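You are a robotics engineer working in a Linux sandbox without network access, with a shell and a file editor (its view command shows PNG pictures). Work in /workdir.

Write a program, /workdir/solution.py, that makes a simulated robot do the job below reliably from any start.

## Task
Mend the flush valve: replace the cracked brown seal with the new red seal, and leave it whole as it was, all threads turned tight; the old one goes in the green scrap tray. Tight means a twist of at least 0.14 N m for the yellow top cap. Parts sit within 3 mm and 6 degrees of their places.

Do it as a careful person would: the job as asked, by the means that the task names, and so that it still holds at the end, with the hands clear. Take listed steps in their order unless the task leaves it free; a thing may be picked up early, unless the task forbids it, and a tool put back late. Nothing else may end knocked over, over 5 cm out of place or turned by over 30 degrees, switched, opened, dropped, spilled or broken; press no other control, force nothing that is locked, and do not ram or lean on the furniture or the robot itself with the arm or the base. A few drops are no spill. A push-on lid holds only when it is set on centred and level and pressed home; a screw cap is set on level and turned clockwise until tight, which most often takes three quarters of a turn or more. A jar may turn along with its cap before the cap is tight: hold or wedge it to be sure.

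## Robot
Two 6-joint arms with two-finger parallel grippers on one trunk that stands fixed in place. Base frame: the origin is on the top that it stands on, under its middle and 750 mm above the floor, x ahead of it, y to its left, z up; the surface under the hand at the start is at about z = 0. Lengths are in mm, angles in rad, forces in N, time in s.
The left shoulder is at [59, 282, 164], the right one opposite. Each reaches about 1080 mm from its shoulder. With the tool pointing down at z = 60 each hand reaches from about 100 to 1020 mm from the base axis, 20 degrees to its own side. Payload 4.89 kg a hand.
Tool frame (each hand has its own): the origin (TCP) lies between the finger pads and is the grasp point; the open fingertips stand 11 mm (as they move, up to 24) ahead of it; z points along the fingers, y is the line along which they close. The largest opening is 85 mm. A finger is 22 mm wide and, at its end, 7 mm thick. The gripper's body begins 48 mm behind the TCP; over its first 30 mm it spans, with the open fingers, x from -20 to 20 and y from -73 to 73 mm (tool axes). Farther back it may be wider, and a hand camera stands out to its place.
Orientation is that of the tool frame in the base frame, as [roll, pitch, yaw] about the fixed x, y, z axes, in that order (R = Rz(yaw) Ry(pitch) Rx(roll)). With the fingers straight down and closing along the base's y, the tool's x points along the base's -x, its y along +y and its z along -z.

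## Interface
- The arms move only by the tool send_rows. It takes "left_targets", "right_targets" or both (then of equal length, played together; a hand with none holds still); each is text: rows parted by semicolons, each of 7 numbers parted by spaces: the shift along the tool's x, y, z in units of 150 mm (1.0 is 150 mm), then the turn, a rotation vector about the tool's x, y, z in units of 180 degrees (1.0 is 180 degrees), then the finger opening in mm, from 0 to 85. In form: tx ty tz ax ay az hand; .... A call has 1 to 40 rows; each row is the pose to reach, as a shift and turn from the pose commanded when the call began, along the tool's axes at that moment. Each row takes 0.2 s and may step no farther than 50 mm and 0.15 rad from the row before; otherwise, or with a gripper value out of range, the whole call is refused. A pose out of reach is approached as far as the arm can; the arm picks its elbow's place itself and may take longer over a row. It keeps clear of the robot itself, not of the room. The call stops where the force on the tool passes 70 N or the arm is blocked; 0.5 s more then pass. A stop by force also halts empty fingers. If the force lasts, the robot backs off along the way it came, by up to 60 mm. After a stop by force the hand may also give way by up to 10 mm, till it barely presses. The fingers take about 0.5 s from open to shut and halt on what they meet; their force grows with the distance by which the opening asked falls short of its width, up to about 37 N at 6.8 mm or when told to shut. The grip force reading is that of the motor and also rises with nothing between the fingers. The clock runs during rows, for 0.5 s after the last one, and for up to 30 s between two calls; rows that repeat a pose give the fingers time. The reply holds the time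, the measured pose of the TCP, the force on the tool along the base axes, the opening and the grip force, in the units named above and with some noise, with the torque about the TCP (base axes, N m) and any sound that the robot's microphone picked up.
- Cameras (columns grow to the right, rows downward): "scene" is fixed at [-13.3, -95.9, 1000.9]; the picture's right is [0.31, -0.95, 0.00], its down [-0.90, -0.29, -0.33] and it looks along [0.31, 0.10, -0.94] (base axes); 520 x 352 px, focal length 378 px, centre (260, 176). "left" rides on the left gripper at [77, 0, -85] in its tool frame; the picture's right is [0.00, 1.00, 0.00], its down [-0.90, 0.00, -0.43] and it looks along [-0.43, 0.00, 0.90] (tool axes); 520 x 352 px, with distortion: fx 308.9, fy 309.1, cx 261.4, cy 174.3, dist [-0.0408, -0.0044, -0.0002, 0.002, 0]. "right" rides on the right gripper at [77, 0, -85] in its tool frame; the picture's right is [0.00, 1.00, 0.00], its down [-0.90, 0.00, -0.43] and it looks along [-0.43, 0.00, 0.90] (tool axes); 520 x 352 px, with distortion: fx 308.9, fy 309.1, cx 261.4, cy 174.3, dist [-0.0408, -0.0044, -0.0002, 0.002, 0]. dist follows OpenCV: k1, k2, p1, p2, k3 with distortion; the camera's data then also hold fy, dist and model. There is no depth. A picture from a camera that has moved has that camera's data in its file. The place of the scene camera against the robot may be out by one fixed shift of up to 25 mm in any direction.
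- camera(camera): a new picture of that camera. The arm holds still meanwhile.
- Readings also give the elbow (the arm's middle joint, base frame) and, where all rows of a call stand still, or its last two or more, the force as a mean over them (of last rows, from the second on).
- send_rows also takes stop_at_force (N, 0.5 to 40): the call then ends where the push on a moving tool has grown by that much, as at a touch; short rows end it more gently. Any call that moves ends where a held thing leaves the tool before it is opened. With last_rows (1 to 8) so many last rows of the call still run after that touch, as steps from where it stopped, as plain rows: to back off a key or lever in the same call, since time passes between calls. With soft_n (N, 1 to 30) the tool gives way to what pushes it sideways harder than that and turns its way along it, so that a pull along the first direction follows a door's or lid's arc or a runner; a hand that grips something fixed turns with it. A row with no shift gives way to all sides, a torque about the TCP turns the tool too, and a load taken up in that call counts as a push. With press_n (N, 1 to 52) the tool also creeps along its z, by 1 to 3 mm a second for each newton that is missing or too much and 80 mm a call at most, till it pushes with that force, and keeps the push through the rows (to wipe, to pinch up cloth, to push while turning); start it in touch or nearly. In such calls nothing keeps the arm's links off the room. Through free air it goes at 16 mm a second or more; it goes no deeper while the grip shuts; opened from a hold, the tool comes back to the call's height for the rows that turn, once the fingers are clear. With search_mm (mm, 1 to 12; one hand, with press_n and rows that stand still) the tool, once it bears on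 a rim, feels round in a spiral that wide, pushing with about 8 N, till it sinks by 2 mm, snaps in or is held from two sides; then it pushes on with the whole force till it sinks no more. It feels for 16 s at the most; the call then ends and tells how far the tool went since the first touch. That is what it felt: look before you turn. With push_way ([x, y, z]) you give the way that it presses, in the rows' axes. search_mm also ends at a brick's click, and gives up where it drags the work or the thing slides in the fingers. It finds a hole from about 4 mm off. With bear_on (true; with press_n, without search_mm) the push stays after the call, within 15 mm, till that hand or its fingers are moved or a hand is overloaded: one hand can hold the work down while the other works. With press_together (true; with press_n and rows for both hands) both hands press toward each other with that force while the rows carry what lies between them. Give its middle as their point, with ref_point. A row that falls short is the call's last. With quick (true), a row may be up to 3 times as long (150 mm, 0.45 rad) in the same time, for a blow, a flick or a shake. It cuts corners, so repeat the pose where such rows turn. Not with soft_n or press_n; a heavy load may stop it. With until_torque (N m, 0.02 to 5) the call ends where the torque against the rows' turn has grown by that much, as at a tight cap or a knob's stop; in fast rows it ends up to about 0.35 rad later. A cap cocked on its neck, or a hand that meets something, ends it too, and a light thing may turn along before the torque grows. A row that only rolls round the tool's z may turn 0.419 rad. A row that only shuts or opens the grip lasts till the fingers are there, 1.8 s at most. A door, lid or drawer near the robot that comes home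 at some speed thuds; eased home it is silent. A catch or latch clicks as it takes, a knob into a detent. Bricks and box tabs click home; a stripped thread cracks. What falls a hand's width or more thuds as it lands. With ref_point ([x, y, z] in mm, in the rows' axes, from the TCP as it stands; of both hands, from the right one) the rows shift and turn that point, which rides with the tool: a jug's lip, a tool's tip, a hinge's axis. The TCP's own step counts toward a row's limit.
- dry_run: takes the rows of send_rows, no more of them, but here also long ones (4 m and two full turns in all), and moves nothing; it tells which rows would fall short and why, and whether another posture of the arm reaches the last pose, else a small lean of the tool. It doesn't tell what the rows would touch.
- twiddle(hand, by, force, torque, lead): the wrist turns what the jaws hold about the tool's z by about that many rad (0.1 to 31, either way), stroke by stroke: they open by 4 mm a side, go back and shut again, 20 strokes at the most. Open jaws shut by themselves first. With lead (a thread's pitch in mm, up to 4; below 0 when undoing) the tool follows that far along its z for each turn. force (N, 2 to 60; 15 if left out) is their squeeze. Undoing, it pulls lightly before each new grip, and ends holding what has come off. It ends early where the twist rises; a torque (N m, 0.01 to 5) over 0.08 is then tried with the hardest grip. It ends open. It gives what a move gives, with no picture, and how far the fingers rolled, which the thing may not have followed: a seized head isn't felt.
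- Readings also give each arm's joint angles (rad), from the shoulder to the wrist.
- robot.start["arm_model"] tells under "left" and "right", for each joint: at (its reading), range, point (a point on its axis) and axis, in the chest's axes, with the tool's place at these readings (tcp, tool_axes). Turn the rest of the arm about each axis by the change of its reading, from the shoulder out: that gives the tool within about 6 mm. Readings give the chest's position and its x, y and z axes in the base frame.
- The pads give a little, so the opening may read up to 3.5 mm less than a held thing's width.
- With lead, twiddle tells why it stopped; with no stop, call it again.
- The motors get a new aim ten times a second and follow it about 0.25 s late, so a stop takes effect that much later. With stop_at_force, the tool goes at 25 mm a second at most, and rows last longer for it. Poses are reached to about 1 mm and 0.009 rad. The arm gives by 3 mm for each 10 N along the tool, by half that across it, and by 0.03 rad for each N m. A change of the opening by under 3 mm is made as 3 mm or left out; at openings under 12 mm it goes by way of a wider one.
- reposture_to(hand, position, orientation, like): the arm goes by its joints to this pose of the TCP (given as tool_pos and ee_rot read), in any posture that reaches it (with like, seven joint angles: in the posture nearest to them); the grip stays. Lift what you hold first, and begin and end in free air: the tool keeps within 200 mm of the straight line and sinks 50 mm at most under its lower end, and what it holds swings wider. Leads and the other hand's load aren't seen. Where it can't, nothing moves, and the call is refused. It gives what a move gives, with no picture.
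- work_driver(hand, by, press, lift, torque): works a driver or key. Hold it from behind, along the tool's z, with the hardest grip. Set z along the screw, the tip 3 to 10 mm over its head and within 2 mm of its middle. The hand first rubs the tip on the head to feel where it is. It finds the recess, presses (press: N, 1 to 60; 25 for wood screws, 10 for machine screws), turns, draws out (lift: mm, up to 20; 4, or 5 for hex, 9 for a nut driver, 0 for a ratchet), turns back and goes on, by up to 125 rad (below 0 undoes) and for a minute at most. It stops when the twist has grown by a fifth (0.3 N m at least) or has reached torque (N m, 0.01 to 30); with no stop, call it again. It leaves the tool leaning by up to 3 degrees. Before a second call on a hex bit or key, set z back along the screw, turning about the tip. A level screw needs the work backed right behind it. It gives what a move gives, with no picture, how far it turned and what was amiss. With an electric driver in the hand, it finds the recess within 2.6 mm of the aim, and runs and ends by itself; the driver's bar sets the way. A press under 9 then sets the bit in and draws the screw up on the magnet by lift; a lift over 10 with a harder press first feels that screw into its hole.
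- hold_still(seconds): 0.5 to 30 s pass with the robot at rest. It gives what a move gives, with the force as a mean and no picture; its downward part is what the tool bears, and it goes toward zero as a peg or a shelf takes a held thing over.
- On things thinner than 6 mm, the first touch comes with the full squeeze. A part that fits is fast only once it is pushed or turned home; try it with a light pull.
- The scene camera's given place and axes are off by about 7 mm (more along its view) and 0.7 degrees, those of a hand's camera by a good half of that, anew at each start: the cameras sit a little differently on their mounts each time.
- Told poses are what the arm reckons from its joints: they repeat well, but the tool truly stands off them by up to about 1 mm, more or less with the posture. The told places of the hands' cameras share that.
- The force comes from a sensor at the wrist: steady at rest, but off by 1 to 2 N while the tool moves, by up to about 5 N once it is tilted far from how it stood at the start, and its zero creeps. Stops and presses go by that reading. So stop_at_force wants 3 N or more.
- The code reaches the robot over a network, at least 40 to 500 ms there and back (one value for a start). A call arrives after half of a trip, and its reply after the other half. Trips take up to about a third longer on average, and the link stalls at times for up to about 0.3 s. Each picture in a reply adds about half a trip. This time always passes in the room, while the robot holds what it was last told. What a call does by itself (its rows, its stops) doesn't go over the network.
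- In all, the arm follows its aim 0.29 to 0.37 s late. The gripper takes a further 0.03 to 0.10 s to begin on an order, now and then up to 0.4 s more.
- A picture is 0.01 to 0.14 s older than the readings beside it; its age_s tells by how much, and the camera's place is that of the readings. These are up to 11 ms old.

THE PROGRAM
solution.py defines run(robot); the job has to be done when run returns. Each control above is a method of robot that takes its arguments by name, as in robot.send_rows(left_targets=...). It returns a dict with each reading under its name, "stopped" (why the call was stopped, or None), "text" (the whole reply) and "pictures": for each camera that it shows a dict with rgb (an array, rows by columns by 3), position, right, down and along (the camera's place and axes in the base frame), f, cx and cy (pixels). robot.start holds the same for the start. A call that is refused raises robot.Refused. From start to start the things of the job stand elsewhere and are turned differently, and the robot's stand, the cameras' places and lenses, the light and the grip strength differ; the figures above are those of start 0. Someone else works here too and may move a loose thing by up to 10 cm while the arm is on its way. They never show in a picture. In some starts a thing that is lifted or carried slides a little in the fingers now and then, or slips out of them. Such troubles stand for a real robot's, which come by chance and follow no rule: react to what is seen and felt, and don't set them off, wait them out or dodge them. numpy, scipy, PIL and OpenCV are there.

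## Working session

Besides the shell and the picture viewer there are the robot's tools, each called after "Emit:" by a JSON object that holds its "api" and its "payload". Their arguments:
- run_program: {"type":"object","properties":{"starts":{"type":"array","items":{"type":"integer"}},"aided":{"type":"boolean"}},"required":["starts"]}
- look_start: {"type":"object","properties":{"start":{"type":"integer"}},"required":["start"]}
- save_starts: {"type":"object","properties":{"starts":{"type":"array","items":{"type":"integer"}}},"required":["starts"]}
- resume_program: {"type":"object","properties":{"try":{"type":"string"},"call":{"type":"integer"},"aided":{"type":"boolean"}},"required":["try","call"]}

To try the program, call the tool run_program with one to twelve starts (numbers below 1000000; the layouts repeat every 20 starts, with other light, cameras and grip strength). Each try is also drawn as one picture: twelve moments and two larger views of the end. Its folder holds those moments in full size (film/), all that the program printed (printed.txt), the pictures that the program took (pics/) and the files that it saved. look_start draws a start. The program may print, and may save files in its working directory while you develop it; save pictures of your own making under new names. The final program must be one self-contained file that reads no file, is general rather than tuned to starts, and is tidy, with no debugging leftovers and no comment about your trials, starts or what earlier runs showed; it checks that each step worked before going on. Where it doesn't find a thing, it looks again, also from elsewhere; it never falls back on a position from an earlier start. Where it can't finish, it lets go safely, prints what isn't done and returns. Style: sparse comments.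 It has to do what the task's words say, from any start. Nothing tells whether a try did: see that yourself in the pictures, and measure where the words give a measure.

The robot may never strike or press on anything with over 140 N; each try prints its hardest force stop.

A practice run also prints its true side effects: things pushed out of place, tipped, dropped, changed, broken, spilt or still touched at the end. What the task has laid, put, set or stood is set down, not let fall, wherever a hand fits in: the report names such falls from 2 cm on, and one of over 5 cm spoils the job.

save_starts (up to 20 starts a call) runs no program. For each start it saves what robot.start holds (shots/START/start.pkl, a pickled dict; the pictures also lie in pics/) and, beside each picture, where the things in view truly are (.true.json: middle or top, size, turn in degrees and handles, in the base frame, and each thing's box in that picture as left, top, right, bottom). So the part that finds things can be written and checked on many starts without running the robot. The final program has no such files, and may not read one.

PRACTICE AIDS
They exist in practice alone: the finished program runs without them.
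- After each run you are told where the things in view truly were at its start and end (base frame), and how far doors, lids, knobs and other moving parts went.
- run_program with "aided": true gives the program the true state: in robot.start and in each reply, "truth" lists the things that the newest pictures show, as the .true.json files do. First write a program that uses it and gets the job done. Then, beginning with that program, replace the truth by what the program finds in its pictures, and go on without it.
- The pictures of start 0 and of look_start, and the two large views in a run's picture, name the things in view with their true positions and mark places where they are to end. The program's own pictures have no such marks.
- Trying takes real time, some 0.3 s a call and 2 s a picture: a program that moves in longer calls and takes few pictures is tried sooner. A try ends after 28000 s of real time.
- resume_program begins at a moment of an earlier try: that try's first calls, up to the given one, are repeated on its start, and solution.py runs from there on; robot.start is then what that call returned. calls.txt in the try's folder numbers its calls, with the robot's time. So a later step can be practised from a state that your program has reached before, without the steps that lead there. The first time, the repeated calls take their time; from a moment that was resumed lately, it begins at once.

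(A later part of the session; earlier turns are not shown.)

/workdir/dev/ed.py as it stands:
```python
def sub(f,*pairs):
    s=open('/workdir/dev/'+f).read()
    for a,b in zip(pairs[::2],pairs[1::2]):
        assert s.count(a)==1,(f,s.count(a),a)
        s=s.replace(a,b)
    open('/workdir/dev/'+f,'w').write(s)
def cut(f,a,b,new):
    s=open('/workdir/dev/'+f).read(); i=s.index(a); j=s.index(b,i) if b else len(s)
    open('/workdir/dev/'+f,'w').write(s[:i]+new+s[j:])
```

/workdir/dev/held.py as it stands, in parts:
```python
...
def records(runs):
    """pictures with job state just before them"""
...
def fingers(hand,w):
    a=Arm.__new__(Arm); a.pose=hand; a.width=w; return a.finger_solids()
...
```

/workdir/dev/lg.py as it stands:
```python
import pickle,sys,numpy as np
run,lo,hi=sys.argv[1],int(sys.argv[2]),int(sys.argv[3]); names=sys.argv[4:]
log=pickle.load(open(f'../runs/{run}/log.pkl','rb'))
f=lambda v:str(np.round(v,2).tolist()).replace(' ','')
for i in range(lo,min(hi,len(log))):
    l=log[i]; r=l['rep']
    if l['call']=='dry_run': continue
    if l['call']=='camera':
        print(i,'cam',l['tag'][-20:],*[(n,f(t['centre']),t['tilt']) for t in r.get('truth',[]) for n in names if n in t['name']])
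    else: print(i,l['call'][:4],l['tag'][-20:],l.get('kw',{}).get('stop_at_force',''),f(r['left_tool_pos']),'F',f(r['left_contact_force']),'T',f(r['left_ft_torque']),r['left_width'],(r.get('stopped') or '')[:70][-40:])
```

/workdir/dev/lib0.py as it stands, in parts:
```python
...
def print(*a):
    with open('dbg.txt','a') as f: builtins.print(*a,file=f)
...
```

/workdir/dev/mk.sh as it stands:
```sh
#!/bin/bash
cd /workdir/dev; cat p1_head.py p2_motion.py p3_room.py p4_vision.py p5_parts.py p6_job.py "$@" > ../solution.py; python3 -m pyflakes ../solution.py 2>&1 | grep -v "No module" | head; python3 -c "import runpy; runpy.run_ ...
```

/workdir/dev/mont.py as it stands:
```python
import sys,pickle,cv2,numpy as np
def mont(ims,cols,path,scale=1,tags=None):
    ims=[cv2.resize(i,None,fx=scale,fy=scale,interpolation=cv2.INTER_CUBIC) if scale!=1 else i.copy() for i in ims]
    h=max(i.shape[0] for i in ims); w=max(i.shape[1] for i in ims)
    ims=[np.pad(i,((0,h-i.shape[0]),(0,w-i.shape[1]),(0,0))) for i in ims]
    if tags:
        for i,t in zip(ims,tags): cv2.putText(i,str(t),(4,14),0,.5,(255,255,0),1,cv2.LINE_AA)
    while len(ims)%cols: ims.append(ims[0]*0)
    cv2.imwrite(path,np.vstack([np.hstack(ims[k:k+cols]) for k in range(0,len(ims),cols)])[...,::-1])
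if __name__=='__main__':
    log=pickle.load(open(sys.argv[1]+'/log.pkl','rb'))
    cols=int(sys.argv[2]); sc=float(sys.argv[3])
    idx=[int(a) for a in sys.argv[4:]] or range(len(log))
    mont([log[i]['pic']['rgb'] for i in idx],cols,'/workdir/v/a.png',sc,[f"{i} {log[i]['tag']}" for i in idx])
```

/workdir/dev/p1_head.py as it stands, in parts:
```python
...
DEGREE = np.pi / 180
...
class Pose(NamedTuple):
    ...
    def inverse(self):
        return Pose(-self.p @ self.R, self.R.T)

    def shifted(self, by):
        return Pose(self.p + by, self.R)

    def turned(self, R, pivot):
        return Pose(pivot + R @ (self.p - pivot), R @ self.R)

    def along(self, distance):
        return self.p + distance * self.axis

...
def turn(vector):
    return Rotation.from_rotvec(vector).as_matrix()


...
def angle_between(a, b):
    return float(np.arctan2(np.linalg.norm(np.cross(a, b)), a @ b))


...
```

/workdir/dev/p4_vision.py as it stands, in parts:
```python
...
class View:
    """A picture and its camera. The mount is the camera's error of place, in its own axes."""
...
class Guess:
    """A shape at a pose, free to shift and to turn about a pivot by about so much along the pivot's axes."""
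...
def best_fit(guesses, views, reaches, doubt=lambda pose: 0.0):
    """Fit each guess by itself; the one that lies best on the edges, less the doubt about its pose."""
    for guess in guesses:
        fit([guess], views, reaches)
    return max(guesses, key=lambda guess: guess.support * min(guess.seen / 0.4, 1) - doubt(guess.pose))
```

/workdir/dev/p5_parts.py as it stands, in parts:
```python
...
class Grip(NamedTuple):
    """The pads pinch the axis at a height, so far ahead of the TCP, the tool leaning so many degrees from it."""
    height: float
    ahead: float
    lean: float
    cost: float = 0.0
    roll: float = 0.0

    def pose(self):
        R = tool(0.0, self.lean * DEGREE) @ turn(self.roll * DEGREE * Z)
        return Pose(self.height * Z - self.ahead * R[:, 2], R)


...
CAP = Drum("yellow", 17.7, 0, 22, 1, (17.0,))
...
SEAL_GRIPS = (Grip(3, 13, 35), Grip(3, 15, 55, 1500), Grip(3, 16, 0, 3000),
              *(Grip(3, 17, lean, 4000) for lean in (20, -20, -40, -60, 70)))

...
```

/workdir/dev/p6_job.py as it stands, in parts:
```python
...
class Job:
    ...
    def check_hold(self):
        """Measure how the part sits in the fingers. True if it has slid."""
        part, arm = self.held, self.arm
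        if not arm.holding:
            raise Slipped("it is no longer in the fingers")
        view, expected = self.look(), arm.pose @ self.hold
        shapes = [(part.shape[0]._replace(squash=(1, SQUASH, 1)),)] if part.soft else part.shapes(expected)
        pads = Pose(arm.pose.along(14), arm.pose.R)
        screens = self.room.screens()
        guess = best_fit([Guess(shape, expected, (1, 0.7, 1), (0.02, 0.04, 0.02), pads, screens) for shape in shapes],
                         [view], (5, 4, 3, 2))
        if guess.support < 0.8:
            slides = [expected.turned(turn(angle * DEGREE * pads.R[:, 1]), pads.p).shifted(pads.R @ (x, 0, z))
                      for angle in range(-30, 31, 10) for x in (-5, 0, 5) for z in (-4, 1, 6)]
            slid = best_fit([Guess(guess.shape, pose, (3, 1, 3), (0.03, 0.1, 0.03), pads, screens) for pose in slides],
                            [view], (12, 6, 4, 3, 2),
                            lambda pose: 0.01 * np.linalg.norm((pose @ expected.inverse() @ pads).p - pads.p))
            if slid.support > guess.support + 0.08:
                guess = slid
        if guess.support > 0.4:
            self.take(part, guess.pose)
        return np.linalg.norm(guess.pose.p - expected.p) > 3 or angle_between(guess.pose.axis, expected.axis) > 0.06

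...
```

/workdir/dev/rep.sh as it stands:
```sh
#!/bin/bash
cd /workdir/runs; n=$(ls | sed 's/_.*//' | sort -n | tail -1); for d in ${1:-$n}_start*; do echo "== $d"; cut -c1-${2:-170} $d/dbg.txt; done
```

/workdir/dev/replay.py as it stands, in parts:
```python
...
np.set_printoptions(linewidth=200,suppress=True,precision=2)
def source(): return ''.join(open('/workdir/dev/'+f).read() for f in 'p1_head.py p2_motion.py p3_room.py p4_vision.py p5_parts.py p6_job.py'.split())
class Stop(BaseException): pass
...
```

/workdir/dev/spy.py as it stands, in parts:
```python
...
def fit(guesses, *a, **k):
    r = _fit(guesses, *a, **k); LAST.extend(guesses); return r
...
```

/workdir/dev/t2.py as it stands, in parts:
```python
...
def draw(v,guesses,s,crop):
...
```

```bash
cd /workdir/dev; ./rep.sh "" 150 | grep -v END | head -60
```

```text
== 029_start133
54@176 hold unscrew yel SLID err [0.3,-0.9,1.4] tilt 2 0 in [3.1,-0.1,14.7] -2 w 36.0 az -80 0.82/64
139@377 pecks red seal 2
== 029_start141
== 029_start144
48@137 free False [3.9,4.1,4.4] 0.89/3
129@404 hold pick.red red SLID err [-0.5,-0.1,-0.4] tilt 4 4 in [-0.8,0.1,11.7] -35 w 52.0 az 15 0.86/64
179@546 hold pick.yel yel SLID err [2.9,4.4,3.1] tilt 30 1 in [4.6,0.1,10.4] 30 w 35.5 az 60 0.79/64
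182@556 hold carry yel  err [-0.7,2.0,6.0] tilt 2 30 in [4.9,-0.4,9.5] 32 w 35.5 az 105 0.79/64
213@705 spot yellow cap err [-0.0,-1.5,-2.6] tilt 0 0 0.86/2
== 029_start145
123@331 hold pick.red red SLID err [-1.2,-0.7,0.3] tilt 4 5 in [-2.0,0.5,11.3] -35 w 52.4 az 15 0.86/1
== 029_start148
173@459 hold pick.yel yel SLID err [1.7,5.8,4.1] tilt 25 0 in [6.1,0.2,8.7] 25 w 35.6 az 75 0.84/64
175@464 hold pick.yel yel  err [2.1,6.2,4.9] tilt 25 0 in [6.3,0.3,8.0] 25 w 35.6 az 75 0.74/64
178@472 hold carry yel  err [-0.4,3.5,7.5] tilt 1 25 in [6.5,0.5,7.8] 26 w 35.6 az 105 0.76/64
== 029_start149
177@465 hold carry yel SLID err [0.2,-0.7,0.2] tilt 4 2 in [0.4,0.5,13.1] -2 w 34.7 az -60 0.90/64
== 029_start152
80@249 hold carry lif SLID err [0.0,-0.4,0.8] tilt 1 1 in [2.4,0.1,20.2] -11 w 21.1 az -75 0.88/64
146@388 seek red seal err [-1.1,0.6,0.0] tilt 0 0 0.93/2
196@501 hold pick.red red SLID err [0.7,0.5,-0.2] tilt 3 3 in [-1.0,0.5,13.0] -35 w 53.4 az 75 0.89/1
240@611 pecks lift tube 3
== 029_start154
40@70 spot yellow cap err [-1.4,0.8,-3.3] tilt 0 0 0.91/2
43@73 spot yellow cap err [-1.5,0.8,-2.9] tilt 0 0 0.80/2
54@182 hold unscrew yel SLID err [0.5,-1.1,1.1] tilt 2 0 in [1.2,-0.2,8.6] -3 w 36.0 az -70 0.84/64
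== 029_start156
== 029_start159
37@72 spot red seal err [-1.1,0.9,2.9] tilt 0 0 0.97/2
37@72 seek red seal err [-1.1,0.9,2.9] tilt 0 0 0.00/0
117@370 spot red seal err [-1.7,-0.1,2.3] tilt 0 0 0.99/2
```

```bash
cd /workdir/dev; cat > t18.py <<'E'
from t2 import *
ims=[];tags=[]
for run,i in (('029_start148',173),('029_start144',179),('029_start149',177)):
  for d in records([run]):
    if d['i']==i:
        v=View(d['pic'],d['mount'],fingers(d['hand'],d['w'])); t=d['truth']['yellow top cap']; c=np.array(t['centre']); h=d['hand']
        pads=Pose(h.along(14),h.R); e=Pose(c-11*Z)
        for a,sw in ((0,.04),(-28,.1)):
          for sg in ((1,-1) if a else (1,)):
            P=e.turned(turn(sg*a*DEGREE*pads.R[:,1]),pads.p).shifted(pads.R@((5,0,-4) if a else (0,0,0)))
            g=Guess((CAP,),P,(1,.7,1) if not a else (3,1,3),(.02,sw,.02),pads); fit([g],[v],(5,4,3,2) if not a else (12,6,4,3,2))
            print(i,a*sg,round(g.support,2),round(g.seen,2),(g.pose.along(11)-c).round(1),round(g.pose.tilt/DEGREE))
            if g.support>.6: ims.append(draw(v,[g],2,170)); tags.append(f'{i} {a*sg} {g.support:.2f}')
mont(ims,3,'/workdir/v/a.png',1,tags)
E
python3 t18.py
```

```text
173 0 0.67 1.0 [0.2 1.4 1. ] 2
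173 -28 0.77 1.0 [1.7 6.3 5.2] 26
173 28 0.66 1.0 [0.3 1.7 1.5] 2
179 0 0.7 1.0 [ 0.5  0.2 -0.4] 2
179 -28 0.74 1.0 [3.  4.7 3.3] 26
179 28 0.5 0.9 [0.7 2.9 3.5] 13
177 0 0.89 0.96 [ 0.1 -0.5  0. ] 4
177 -28 0.73 0.95 [ 2.3 -3.5  6. ] 46
177 28 0.89 0.97 [ 0.4 -0.8  0.4] 4
```

View /workdir/v/a.png

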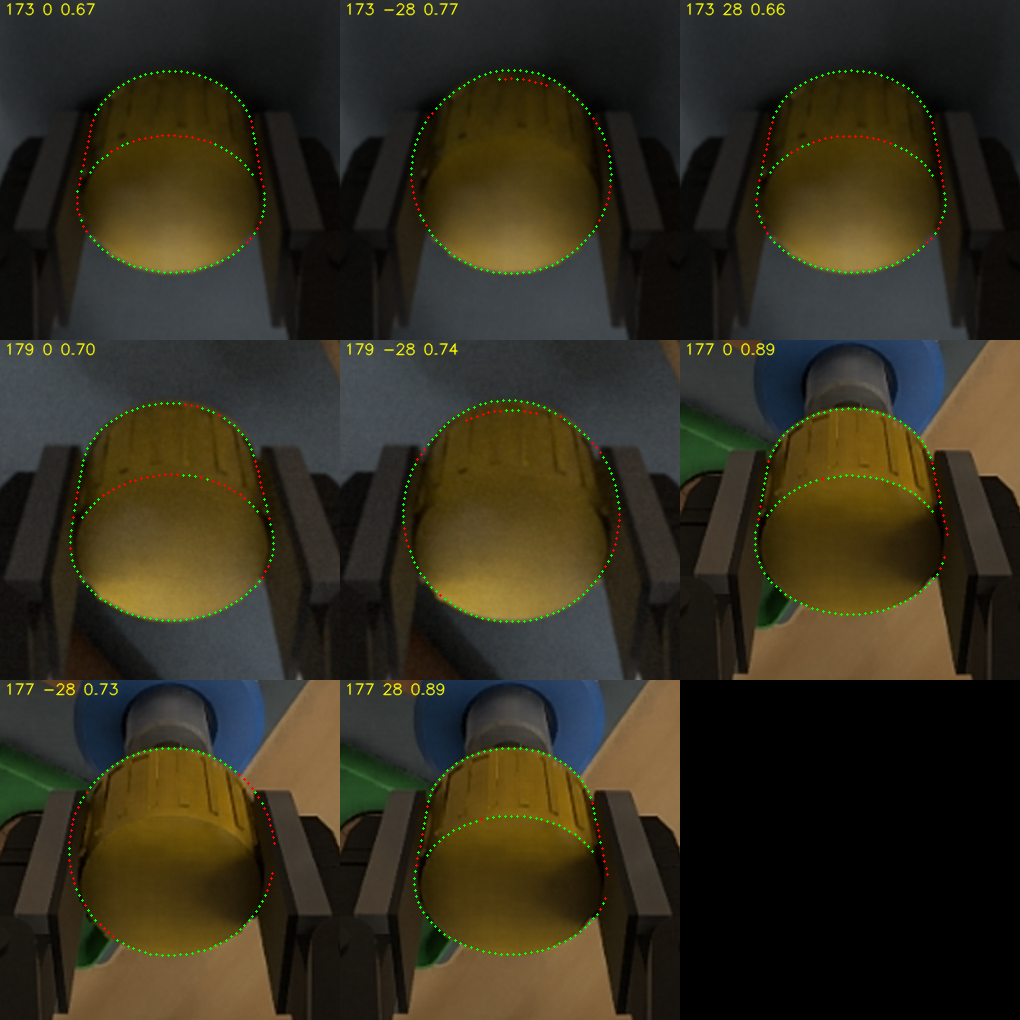

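```bash
cd /workdir/dev; python3 - <<'E'
from ed import *
cut('p6_job.py','''        guess = best_fit([Guess(shape, expected''','''        if guess.support > 0.4:''','''
        def doubt(pose):
            shift = (pose @ expected.inverse() @ pads).p - pads.p
            return 0.01 * np.linalg.norm(shift) + 0.3 * angle_between(pose.axis, expected.axis)

        guess = best_fit([Guess(shape, expected, (1, 0.7, 1), (0.02, 0.04, 0.02), pads, screens) for shape in shapes],
                         [view], (5, 4, 3, 2))
        if guess.support < 0.8:
            slides = [expected.turned(turn(angle * DEGREE * pads.R[:, 1]), pads.p).shifted(pads.R @ (x, 0, z))
                      for angle in range(-30, 31, 10) for x in (-5, 0, 5) for z in (-4, 1, 6)]
            slid = best_fit([Guess(guess.shape, pose, (3, 1, 3), (0.03, 0.1, 0.03), pads, screens) for pose in slides],
                            [view], (12, 6, 4, 3, 2), doubt)
            if slid.support - doubt(slid.pose) > guess.support + 0.06:
                guess = slid
''')
E
python3 lg.py 029_start152 118 205 'red seal' | grep -v "locate\|seek" | cut -c1-150
```

```text
122 send pick.red  [255.4,-137.1,71.6] F [0.1,0.7,3.0] T [-0.05,-0.2,0.12] 74.5 
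123 cam pick.red ('red seal', '[225.0,-145.0,25.0]', 0)
124 send pick.red 8 [230.3,-143.7,34.5] F [-0.6,-0.2,2.4] T [0.04,-0.24,0.04] 74.5 
125 send pick.red  [230.5,-143.7,34.9] F [-0.3,-0.1,2.9] T [0.03,-0.23,0.03] 51.9 
126 cam pick.red/check_hold ('red seal', '[225.0,-145.0,25.0]', 1)
127 send pick.red  [230.3,-143.5,64.5] F [-0.6,-0.3,2.2] T [0.06,-0.24,0.03] 51.9 
128 cam pick.red/check_hold ('red seal', '[225.0,-145.0,54.0]', 1)
130 send slide_on.red/carry  [241.7,-50.7,202.0] F [-0.1,-0.4,1.4] T [0.12,-0.05,0.01] 12.1  the held thing left the tool; the comma
131 hold back_off  [241.6,-50.8,202.1] F [-0.2,-0.4,1.3] T [0.11,-0.06,0.02] 12.1 
148 send pick.red  [249.9,-108.9,185.2] F [-0.1,0.0,-1.3] T [0.04,-0.06,-0.04] 74.5 
149 send pick.red  [250.2,-110.9,69.3] F [-0.3,-0.6,-0.7] T [0.12,-0.07,-0.02] 74.5 
150 cam pick.red ('red seal', '[251.0,-91.0,11.0]', 0)
151 send pick.red 8 [250.1,-96.1,27.0] F [0.3,0.0,-1.3] T [0.07,0.01,0.0] 74.5 
152 send pick.red  [250.6,-97.2,32.1] F [0.6,-1.3,11.6] T [0.07,0.24,0.0] 52.6 
153 cam pick.red/check_hold ('red seal', '[250.0,-91.0,11.0]', 1)
154 send pick.red  [249.9,-96.2,56.3] F [-0.1,-0.5,-0.4] T [0.09,-0.02,-0.02] 12.5 the held thing left the tool; the comman
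155 hold back_off  [249.9,-96.2,56.4] F [-0.1,-0.4,-0.7] T [0.09,-0.02,-0.01] 12.5 
160 send pick.red  [242.9,-110.1,69.3] F [-0.3,0.0,-1.1] T [0.06,-0.05,-0.04] 74.9 
161 cam pick.red ('red seal', '[243.0,-90.0,11.0]', 0)
162 send pick.red 8 [243.5,-95.1,27.6] F [-0.7,-0.6,-1.2] T [0.14,-0.13,-0.04] 74.9 
163 send pick.red  [243.0,-96.3,31.7] F [-3.4,-0.8,11.7] T [0.22,-0.31,-0.02] 53.0 
164 cam pick.red/check_hold ('red seal', '[243.0,-90.0,11.0]', 1)
165 send pick.red  [243.3,-94.9,56.9] F [-0.5,0.3,-1.2] T [0.03,-0.07,-0.05] 12.5 the held thing left the tool; the comman
166 hold back_off  [243.2,-94.9,57.1] F [-0.8,0.2,-1.3] T [0.04,-0.11,-0.06] 12.5 
171 send pick.red  [248.1,-108.8,69.3] F [0.1,-0.2,-0.6] T [0.07,-0.01,-0.01] 74.9 
172 cam pick.red ('red seal', '[248.0,-88.0,11.0]', 0)
173 send pick.red 8 [247.8,-93.6,26.8] F [0.0,-0.3,-1.2] T [0.09,-0.02,-0.01] 74.9 
174 send pick.red  [249.0,-95.0,30.9] F [3.4,-1.5,9.3] T [0.12,0.06,-0.03] 52.6 
175 cam pick.red/check_hold ('red seal', '[248.0,-88.0,11.0]', 1)
176 send pick.red  [248.5,-93.7,56.8] F [-0.1,-0.7,-1.0] T [0.15,-0.02,-0.05] 52.6 
177 cam pick.red/check_hold ('red seal', '[248.0,-87.0,37.0]', 2)
179 send set_aside.red/carry  [370.4,102.8,81.9] F [-0.2,-0.3,0.8] T [0.01,-0.05,-0.02] 52.6 
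180 cam carry/check_hold ('red seal', '[366.0,108.0,62.0]', 0)
181 send _aside.red/lower.red  [370.6,101.2,81.7] F [-0.2,-0.4,0.4] T [0.03,-0.03,-0.01] 52.6 
182 send _aside.red/lower.red 6 [370.9,101.1,61.9] F [-0.2,-0.3,0.1] T [0.03,-0.04,0.0] 52.6 
183 send _aside.red/lower.red 4 [370.9,101.2,52.6] F [-0.2,-0.2,-0.1] T [0.01,-0.04,-0.01] 52.6 the force on the tool changed by as much
184 send _aside.red/lower.red  [370.8,100.9,54.1] F [-0.2,-0.5,-0.4] T [0.07,-0.03,-0.01] 52.6 
185 send ower.red/release.red  [370.8,100.9,54.0] F [0.1,-0.4,-0.2] T [0.05,0.0,0.0] 70.6 
186 send ower.red/release.red  [379.8,88.8,96.2] F [-0.8,-0.2,0.1] T [0.02,-0.1,-0.04] 70.6 
191 send pick.red  [374.4,139.3,80.4] F [-1.0,-1.5,1.0] T [0.21,-0.12,0.04] 74.5 
192 send pick.red  [374.4,139.4,80.4] F [-1.1,-1.5,1.0] T [0.2,-0.12,0.06] 74.5 
193 cam pick.red ('red seal', '[366.0,107.0,33.0]', 0)
194 send pick.red 8 [367.3,114.5,43.6] F [-1.5,0.0,1.2] T [0.05,-0.16,0.11] 74.5 
195 send pick.red  [367.4,114.6,43.9] F [-1.4,-0.4,1.2] T [0.09,-0.15,0.08] 53.4 
196 cam pick.red/check_hold ('red seal', '[365.0,106.0,34.0]', 3)
197 send pick.red  [367.3,114.6,73.5] F [-1.4,-1.0,0.4] T [0.12,-0.15,0.07] 53.4 
198 cam pick.red/check_hold ('red seal', '[365.0,106.0,63.0]', 3)
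200 send slide_on.red/carry  [255.0,54.4,212.2] F [-1.0,-1.2,0.9] T [0.18,-0.1,0.07] 53.4 
201 cam carry/check_hold ('red seal', '[253.0,46.0,202.0]', 0)
202 send slide_on.red  [255.5,53.7,208.4] F [-1.5,-0.9,1.1] T [0.16,-0.16,0.11] 53.4 
203 send slide_on.red 4 [255.5,53.8,192.6] F [-0.6,-1.5,0.8] T [0.21,-0.05,0.03] 53.4 
204 send slide_on.red 6 [256.2,54.0,90.8] F [-1.2,-0.6,0.9] T [0.12,-0.14,0.09] 53.4 
```

```bash
cd /workdir/dev; python3 - <<'E'
from ed import *
sub('p5_parts.py',
'''    """The pads pinch the axis at a height, so far ahead of the TCP, the tool leaning so many degrees from it."""''',
'''    """The pads pinch the axis at a height, so far ahead of the TCP and aside, leaning so many degrees from it."""''',
'''    roll: float = 0.0
''','''    roll: float = 0.0
    aside: float = 0.0
''',
'self.height * Z - self.ahead * R[:, 2], R','self.height * Z - R @ (self.aside, 0, self.ahead), R',
'''*(Grip(3, 17, lean, 4000) for lean in (20, -20, -40, -60, 70)))''','''*(Grip(3, 17, lean, 4000, aside=6 * np.sign(lean)) for lean in (20, -20, -40, -60, 70)))''')
E
cat drops.py; cat > drops.py <<'E'

DROPS += [('slide_on.red', 0.25, 0.55)]
SEAL_GRIPS = tuple(g._replace(cost=5500) if g.lean == 0 else g for g in SEAL_GRIPS)
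E
./mk.sh spy.py drops.py
```

```text
DROPS += [('scrap.bro', 0.05, 0.6)]
_bring = Job.bring
def _b(self, part, place, arrived):
    if part is self.new: raise Trouble('test')
    return _bring(self, part, place, arrived)
Job.bring = _b
```

Emit:
{"api": "run_program", "payload": {"starts": [152,148,144,160], "aided": true}}

```text
start 152: the program ran to its end; ended at 744 s after 262 calls; force stops 0; side effects: none; picture: runs/030_start152/film.png
truly, at the start (base frame, mm): new red seal middle [225.0, -145.0, 25.0], turned -90.0 degrees; grey lift tube middle [255.0, 45.0, 128.0], turned -90.0 degrees; blue float middle [255.0, 45.0, 141.0], turned -90.0 degrees; yellow top cap middle [255.0, 45.0, 190.0], turned -90.0 degrees; cracked brown seal middle [255.0, 45.0, 75.0], turned -90.0 degrees; valve scrap top [240.0, 210.0, 12.0], turned -90.0 degrees; flush valve leaflet middle [558.0, 61.0, 133.0], turned -83.0 degrees; pale blue wash basin middle [530.0, -537.0, 50.0], turned -90.0 degrees; small orange t-shirt middle [529.0, -546.0, 36.0], its own corners (two of the hem, then the upper outer ends) [[615.0, -532.0, 6.0], [537.0, -550.0, 5.0], [481.0, -447.0, 5.0], [586.0, -620.0, 5.0]], the middle of its top edge [439.0, -518.0, 6.0], 21% lying open; green scrap tray middle [240.0, 210.0, 21.0], turned -90.0 degrees; flush valve body middle [255.0, 26.0, 103.0], turned -90.0 degrees; valve repair board middle [285.0, 35.0, 31.0], turned -90.0 degrees
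truly, at the end (base frame, mm): new red seal middle [254.0, 45.0, 75.0], turned -61.0 degrees; grey lift tube middle [254.0, 44.0, 128.0], turned -80.0 degrees; blue float middle [254.0, 44.0, 141.0], turned -82.0 degrees; yellow top cap middle [255.0, 45.0, 190.0], turned -78.0 degrees; cracked brown seal middle [237.0, 210.0, 15.0], turned -135.0 degrees; valve scrap top [240.0, 210.0, 12.0], turned -90.0 degrees; green scrap tray middle [240.0, 210.0, 21.0], turned -90.0 degrees; small orange t-shirt middle [529.0, -546.0, 36.0], its own corners (two of the hem, then the upper outer ends) [[615.0, -532.0, 6.0], [537.0, -550.0, 5.0], [481.0, -447.0, 5.0], [586.0, -620.0, 5.0]], the middle of its top edge [439.0, -518.0, 6.0], 21% lying open; pale blue wash basin middle [530.0, -537.0, 50.0], turned -90.0 degrees; flush valve body middle [255.0, 26.0, 103.0], turned -89.0 degrees; flush valve leaflet middle [558.0, 61.0, 133.0], turned -83.0 degrees
red seal: the part slipped out of the fingers
lift tube: the part slipped out of the fingers
The valve has its new seal and is tight; the old seal is in the scrap tray.

start 148: the program ran to its end; ended at 661 s after 248 calls; force stops 0; side effects: none; picture: runs/030_start148/film.png
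truly, at the start (base frame, mm): new red seal middle [225.0, -145.0, 25.0], turned -90.0 degrees; grey lift tube middle [255.0, 45.0, 128.0], turned -90.0 degrees; blue float middle [255.0, 45.0, 141.0], turned -90.0 degrees; yellow top cap middle [255.0, 45.0, 190.0], turned -90.0 degrees; cracked brown seal middle [255.0, 45.0, 75.0], turned -90.0 degrees; valve scrap top [240.0, 210.0, 12.0], turned -90.0 degrees; flush valve leaflet middle [544.0, -11.0, 133.0], turned -89.0 degrees; pale blue wash basin middle [530.0, -537.0, 50.0], turned -90.0 degrees; small orange t-shirt middle [529.0, -546.0, 36.0], its own corners (two of the hem, then the upper outer ends) [[615.0, -532.0, 6.0], [537.0, -550.0, 5.0], [481.0, -447.0, 5.0], [586.0, -620.0, 5.0]], the middle of its top edge [439.0, -518.0, 6.0], 21% lying open; green scrap tray middle [240.0, 210.0, 21.0], turned -90.0 degrees; flush valve body middle [255.0, 26.0, 103.0], turned -90.0 degrees; valve repair board middle [285.0, 35.0, 31.0], turned -90.0 degrees
truly, at the end (base frame, mm): new red seal middle [254.0, 45.0, 75.0], turned 11.0 degrees; grey lift tube middle [255.0, 45.0, 128.0], turned -90.0 degrees; blue float middle [256.0, 45.0, 141.0], turned -90.0 degrees; yellow top cap middle [255.0, 45.0, 190.0], turned -83.0 degrees; cracked brown seal middle [238.0, 210.0, 15.0], turned -165.0 degrees; valve scrap top [240.0, 210.0, 12.0], turned -90.0 degrees; green scrap tray middle [240.0, 210.0, 21.0], turned -90.0 degrees; small orange t-shirt middle [529.0, -546.0, 36.0], its own corners (two of the hem, then the upper outer ends) [[615.0, -532.0, 6.0], [537.0, -550.0, 5.0], [481.0, -447.0, 5.0], [586.0, -620.0, 5.0]], the middle of its top edge [439.0, -518.0, 6.0], 21% lying open; pale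 blue wash basin middle [530.0, -537.0, 50.0], turned -90.0 degrees; flush valve body middle [255.0, 26.0, 103.0], turned -89.0 degrees
red seal: the part slipped out of the fingers
The valve has its new seal and is tight; the old seal is in the scrap tray.

start 144: the program ran to its end; ended at 730 s after 225 calls; force stops 0; side effects: none; picture: runs/030_start144/film.png
truly, at the start (base frame, mm): new red seal middle [225.0, -95.0, 25.0], turned -90.0 degrees; grey lift tube middle [255.0, 95.0, 128.0], turned -90.0 degrees; blue float middle [255.0, 95.0, 141.0], turned -90.0 degrees; yellow top cap middle [255.0, 95.0, 190.0], turned -90.0 degrees; cracked brown seal middle [255.0, 95.0, 75.0], turned -90.0 degrees; valve scrap top [240.0, 260.0, 12.0], turned -90.0 degrees; small orange t-shirt middle [529.0, -496.0, 36.0], its own corners (two of the hem, then the upper outer ends) [[615.0, -482.0, 6.0], [537.0, -500.0, 5.0], [481.0, -397.0, 5.0], [586.0, -570.0, 5.0]], the middle of its top edge [439.0, -468.0, 6.0], 21% lying open; pale blue wash basin middle [530.0, -487.0, 50.0], turned -90.0 degrees; green scrap tray middle [240.0, 260.0, 21.0], turned -90.0 degrees; flush valve body middle [255.0, 76.0, 103.0], turned -90.0 degrees; flush valve leaflet middle [549.0, 83.0, 133.0], turned -88.0 degrees; valve repair board middle [285.0, 85.0, 31.0], turned -90.0 degrees
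truly, at the end (base frame, mm): new red seal middle [255.0, 95.0, 75.0], turned 28.0 degrees; grey lift tube middle [254.0, 95.0, 128.0], turned -87.0 degrees; blue float middle [254.0, 95.0, 141.0], turned -87.0 degrees; yellow top cap middle [254.0, 95.0, 190.0], turned -69.0 degrees; cracked brown seal middle [240.0, 260.0, 15.0], turned -134.0 degrees; valve scrap top [240.0, 260.0, 12.0], turned -90.0 degrees; green scrap tray middle [240.0, 260.0, 21.0], turned -90.0 degrees; small orange t-shirt middle [529.0, -496.0, 36.0], its own corners (two of the hem, then the upper outer ends) [[615.0, -482.0, 6.0], [537.0, -500.0, 5.0], [481.0, -397.0, 5.0], [586.0, -570.0, 5.0]], the middle of its top edge [439.0, -468.0, 6.0], 21% lying open; pale blue wash basin middle [530.0, -487.0, 50.0], turned -90.0 degrees; flush valve body middle [255.0, 76.0, 103.0], turned -89.0 degrees; valve repair board middle [285.0, 85.0, 31.0], turned -90.0 degrees; flush valve leaflet middle [549.0, 83.0, 133.0], turned -88.0 degrees
red seal: the part slipped out of the fingers
The valve has its new seal and is tight; the old seal is in the scrap tray.

start 160: the program ran to its end; ended at 639 s after 221 calls; force stops 0; side effects: none; picture: runs/030_start160/film.png
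truly, at the start (base frame, mm): new red seal middle [225.0, -145.0, 25.0], turned -90.0 degrees; grey lift tube middle [255.0, 45.0, 128.0], turned -90.0 degrees; blue float middle [255.0, 45.0, 141.0], turned -90.0 degrees; yellow top cap middle [255.0, 45.0, 190.0], turned -90.0 degrees; cracked brown seal middle [255.0, 45.0, 75.0], turned -90.0 degrees; valve scrap top [240.0, 210.0, 12.0], turned -90.0 degrees; flush valve leaflet middle [539.0, 23.0, 133.0], turned -88.0 degrees; pale blue wash basin middle [530.0, -537.0, 50.0], turned -90.0 degrees; small orange t-shirt middle [529.0, -546.0, 36.0], its own corners (two of the hem, then the upper outer ends) [[615.0, -532.0, 6.0], [537.0, -550.0, 5.0], [481.0, -447.0, 5.0], [586.0, -620.0, 5.0]], the middle of its top edge [439.0, -518.0, 6.0], 21% lying open; green scrap tray middle [240.0, 210.0, 21.0], turned -90.0 degrees; flush valve body middle [255.0, 26.0, 103.0], turned -90.0 degrees; valve repair board middle [285.0, 35.0, 31.0], turned -90.0 degrees
truly, at the end (base frame, mm): new red seal middle [256.0, 46.0, 75.0], turned -6.0 degrees; grey lift tube middle [255.0, 46.0, 128.0], turned -90.0 degrees; blue float middle [255.0, 45.0, 141.0], turned -90.0 degrees; yellow top cap middle [255.0, 45.0, 190.0], turned -131.0 degrees; cracked brown seal middle [238.0, 209.0, 15.0], turned -135.0 degrees; valve scrap top [240.0, 210.0, 12.0], turned -90.0 degrees; green scrap tray middle [240.0, 210.0, 21.0], turned -90.0 degrees; small orange t-shirt middle [529.0, -546.0, 36.0], its own corners (two of the hem, then the upper outer ends) [[615.0, -532.0, 6.0], [537.0, -550.0, 5.0], [481.0, -447.0, 5.0], [586.0, -620.0, 5.0]], the middle of its top edge [439.0, -518.0, 6.0], 21% lying open; pale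 blue wash basin middle [530.0, -537.0, 50.0], turned -90.0 degrees; flush valve body middle [255.0, 26.0, 103.0], turned -89.0 degrees
red seal: the part slipped out of the fingers
The valve has its new seal and is tight; the old seal is in the scrap tray.
```

```bash
cd /workdir/dev; ./rep.sh "" 150 | grep -v END | head -50; for s in 152 148 144 160; do python3 lg.py 030_start$s 130 175 | grep "send pick.red" | sed -n '2,5p' | cut -c1-110; done
```

```text
== 030_start144
127@401 DROP slide_on.red 0.36 from [-10.7,-120.6,196.3] to [-28.6,-187.3,30.0] 24
144@438 seek red seal err [-0.2,0.0,0.4] tilt 25 24 0.95/2
== 030_start148
50@153 free False [4.6,4.6,4.7] 0.96/3
132@338 DROP slide_on.red 0.48 from [-11.1,-88.9,203.7] to [-2.9,-153.7,11.0] 0
149@367 seek red seal err [0.2,-0.8,0.0] tilt 0 0 0.96/2
== 030_start152
126@360 DROP slide_on.red 0.49 from [-6.5,-71.5,208.7] to [-20.1,-148.0,11.0] 0
143@396 seek red seal err [0.2,-0.6,0.0] tilt 0 0 0.92/2
225@599 pecks lift tube 3
== 030_start160
126@365 DROP slide_on.red 0.31 from [-18.4,-153.5,191.3] to [-41.3,-212.8,22.0] 28
143@396 seek red seal err [-0.3,-0.4,0.3] tilt 28 28 0.94/2
149@410 hold pick.red red SLID err [0.3,0.6,0.4] tilt 27 27 in [0.2,-0.2,12.8] -34 w 52.5 az 54 0.92/1
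147 send pick.red 8 [234.7,-102.7,28.9] F [0.2,-0.4,0.1] T [0.06,0.0,0.0] 74.9 
148 send pick.red  [234.8,-102.8,30.6] F [1.4,-1.6,1.7] T [-0.01,0.07,0.05] 53.8 
150 send pick.red  [234.5,-102.5,59.1] F [-0.1,0.6,-1.4] T [-0.01,-0.03,-0.02] 53.8 
165 send pick.red  [373.6,139.4,80.5] F [-1.5,-0.9,1.0] T [0.14,-0.17,0.1] 74.9 
151 send pick.red  [251.3,-124.5,71.6] F [-0.1,-0.3,0.2] T [0.01,-0.03,0.0] 74.3 
153 send pick.red 8 [251.1,-109.7,29.3] F [-0.6,-0.4,0.4] T [0.02,-0.08,-0.01] 74.3 
154 send pick.red  [250.9,-110.1,30.4] F [-0.5,0.5,3.7] T [0.01,0.0,0.0] 52.4 
156 send pick.red  [250.7,-109.3,59.2] F [-0.5,-0.4,-0.6] T [0.06,-0.07,-0.03] 52.4 
148 send pick.red 8 [227.2,-93.8,43.4] F [-1.0,0.1,0.4] T [-0.01,-0.09,0.02] 74.0 
149 send pick.red  [227.2,-94.1,44.2] F [0.1,-2.1,3.2] T [-0.07,-0.07,0.02] 53.2 
151 send pick.red  [227.2,-93.4,72.9] F [-1.0,0.4,-0.6] T [-0.03,-0.11,-0.01] 53.2 
147 send pick.red 8 [214.2,-166.4,35.8] F [0.6,0.1,0.6] T [0.01,0.06,-0.01] 74.0 
148 send pick.red  [214.2,-166.4,36.1] F [0.6,-0.3,1.3] T [0.04,0.04,-0.02] 52.5 
150 send pick.red  [214.0,-166.1,65.2] F [0.1,-0.2,-0.3] T [0.05,-0.02,-0.03] 52.5 
```

```bash
cd /workdir/dev; ./mk.sh; cp ../solution.py final_v2.py; cd ..; wc -l solution.py; awk 'length > 120' solution.py | wc -l; grep -nE "truth|open\(|pickle|dbg|DROP|Spy" solution.py; ls runs | grep -E "start2[01][0-9]$"
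```

```text
1411 solution.py
0
```

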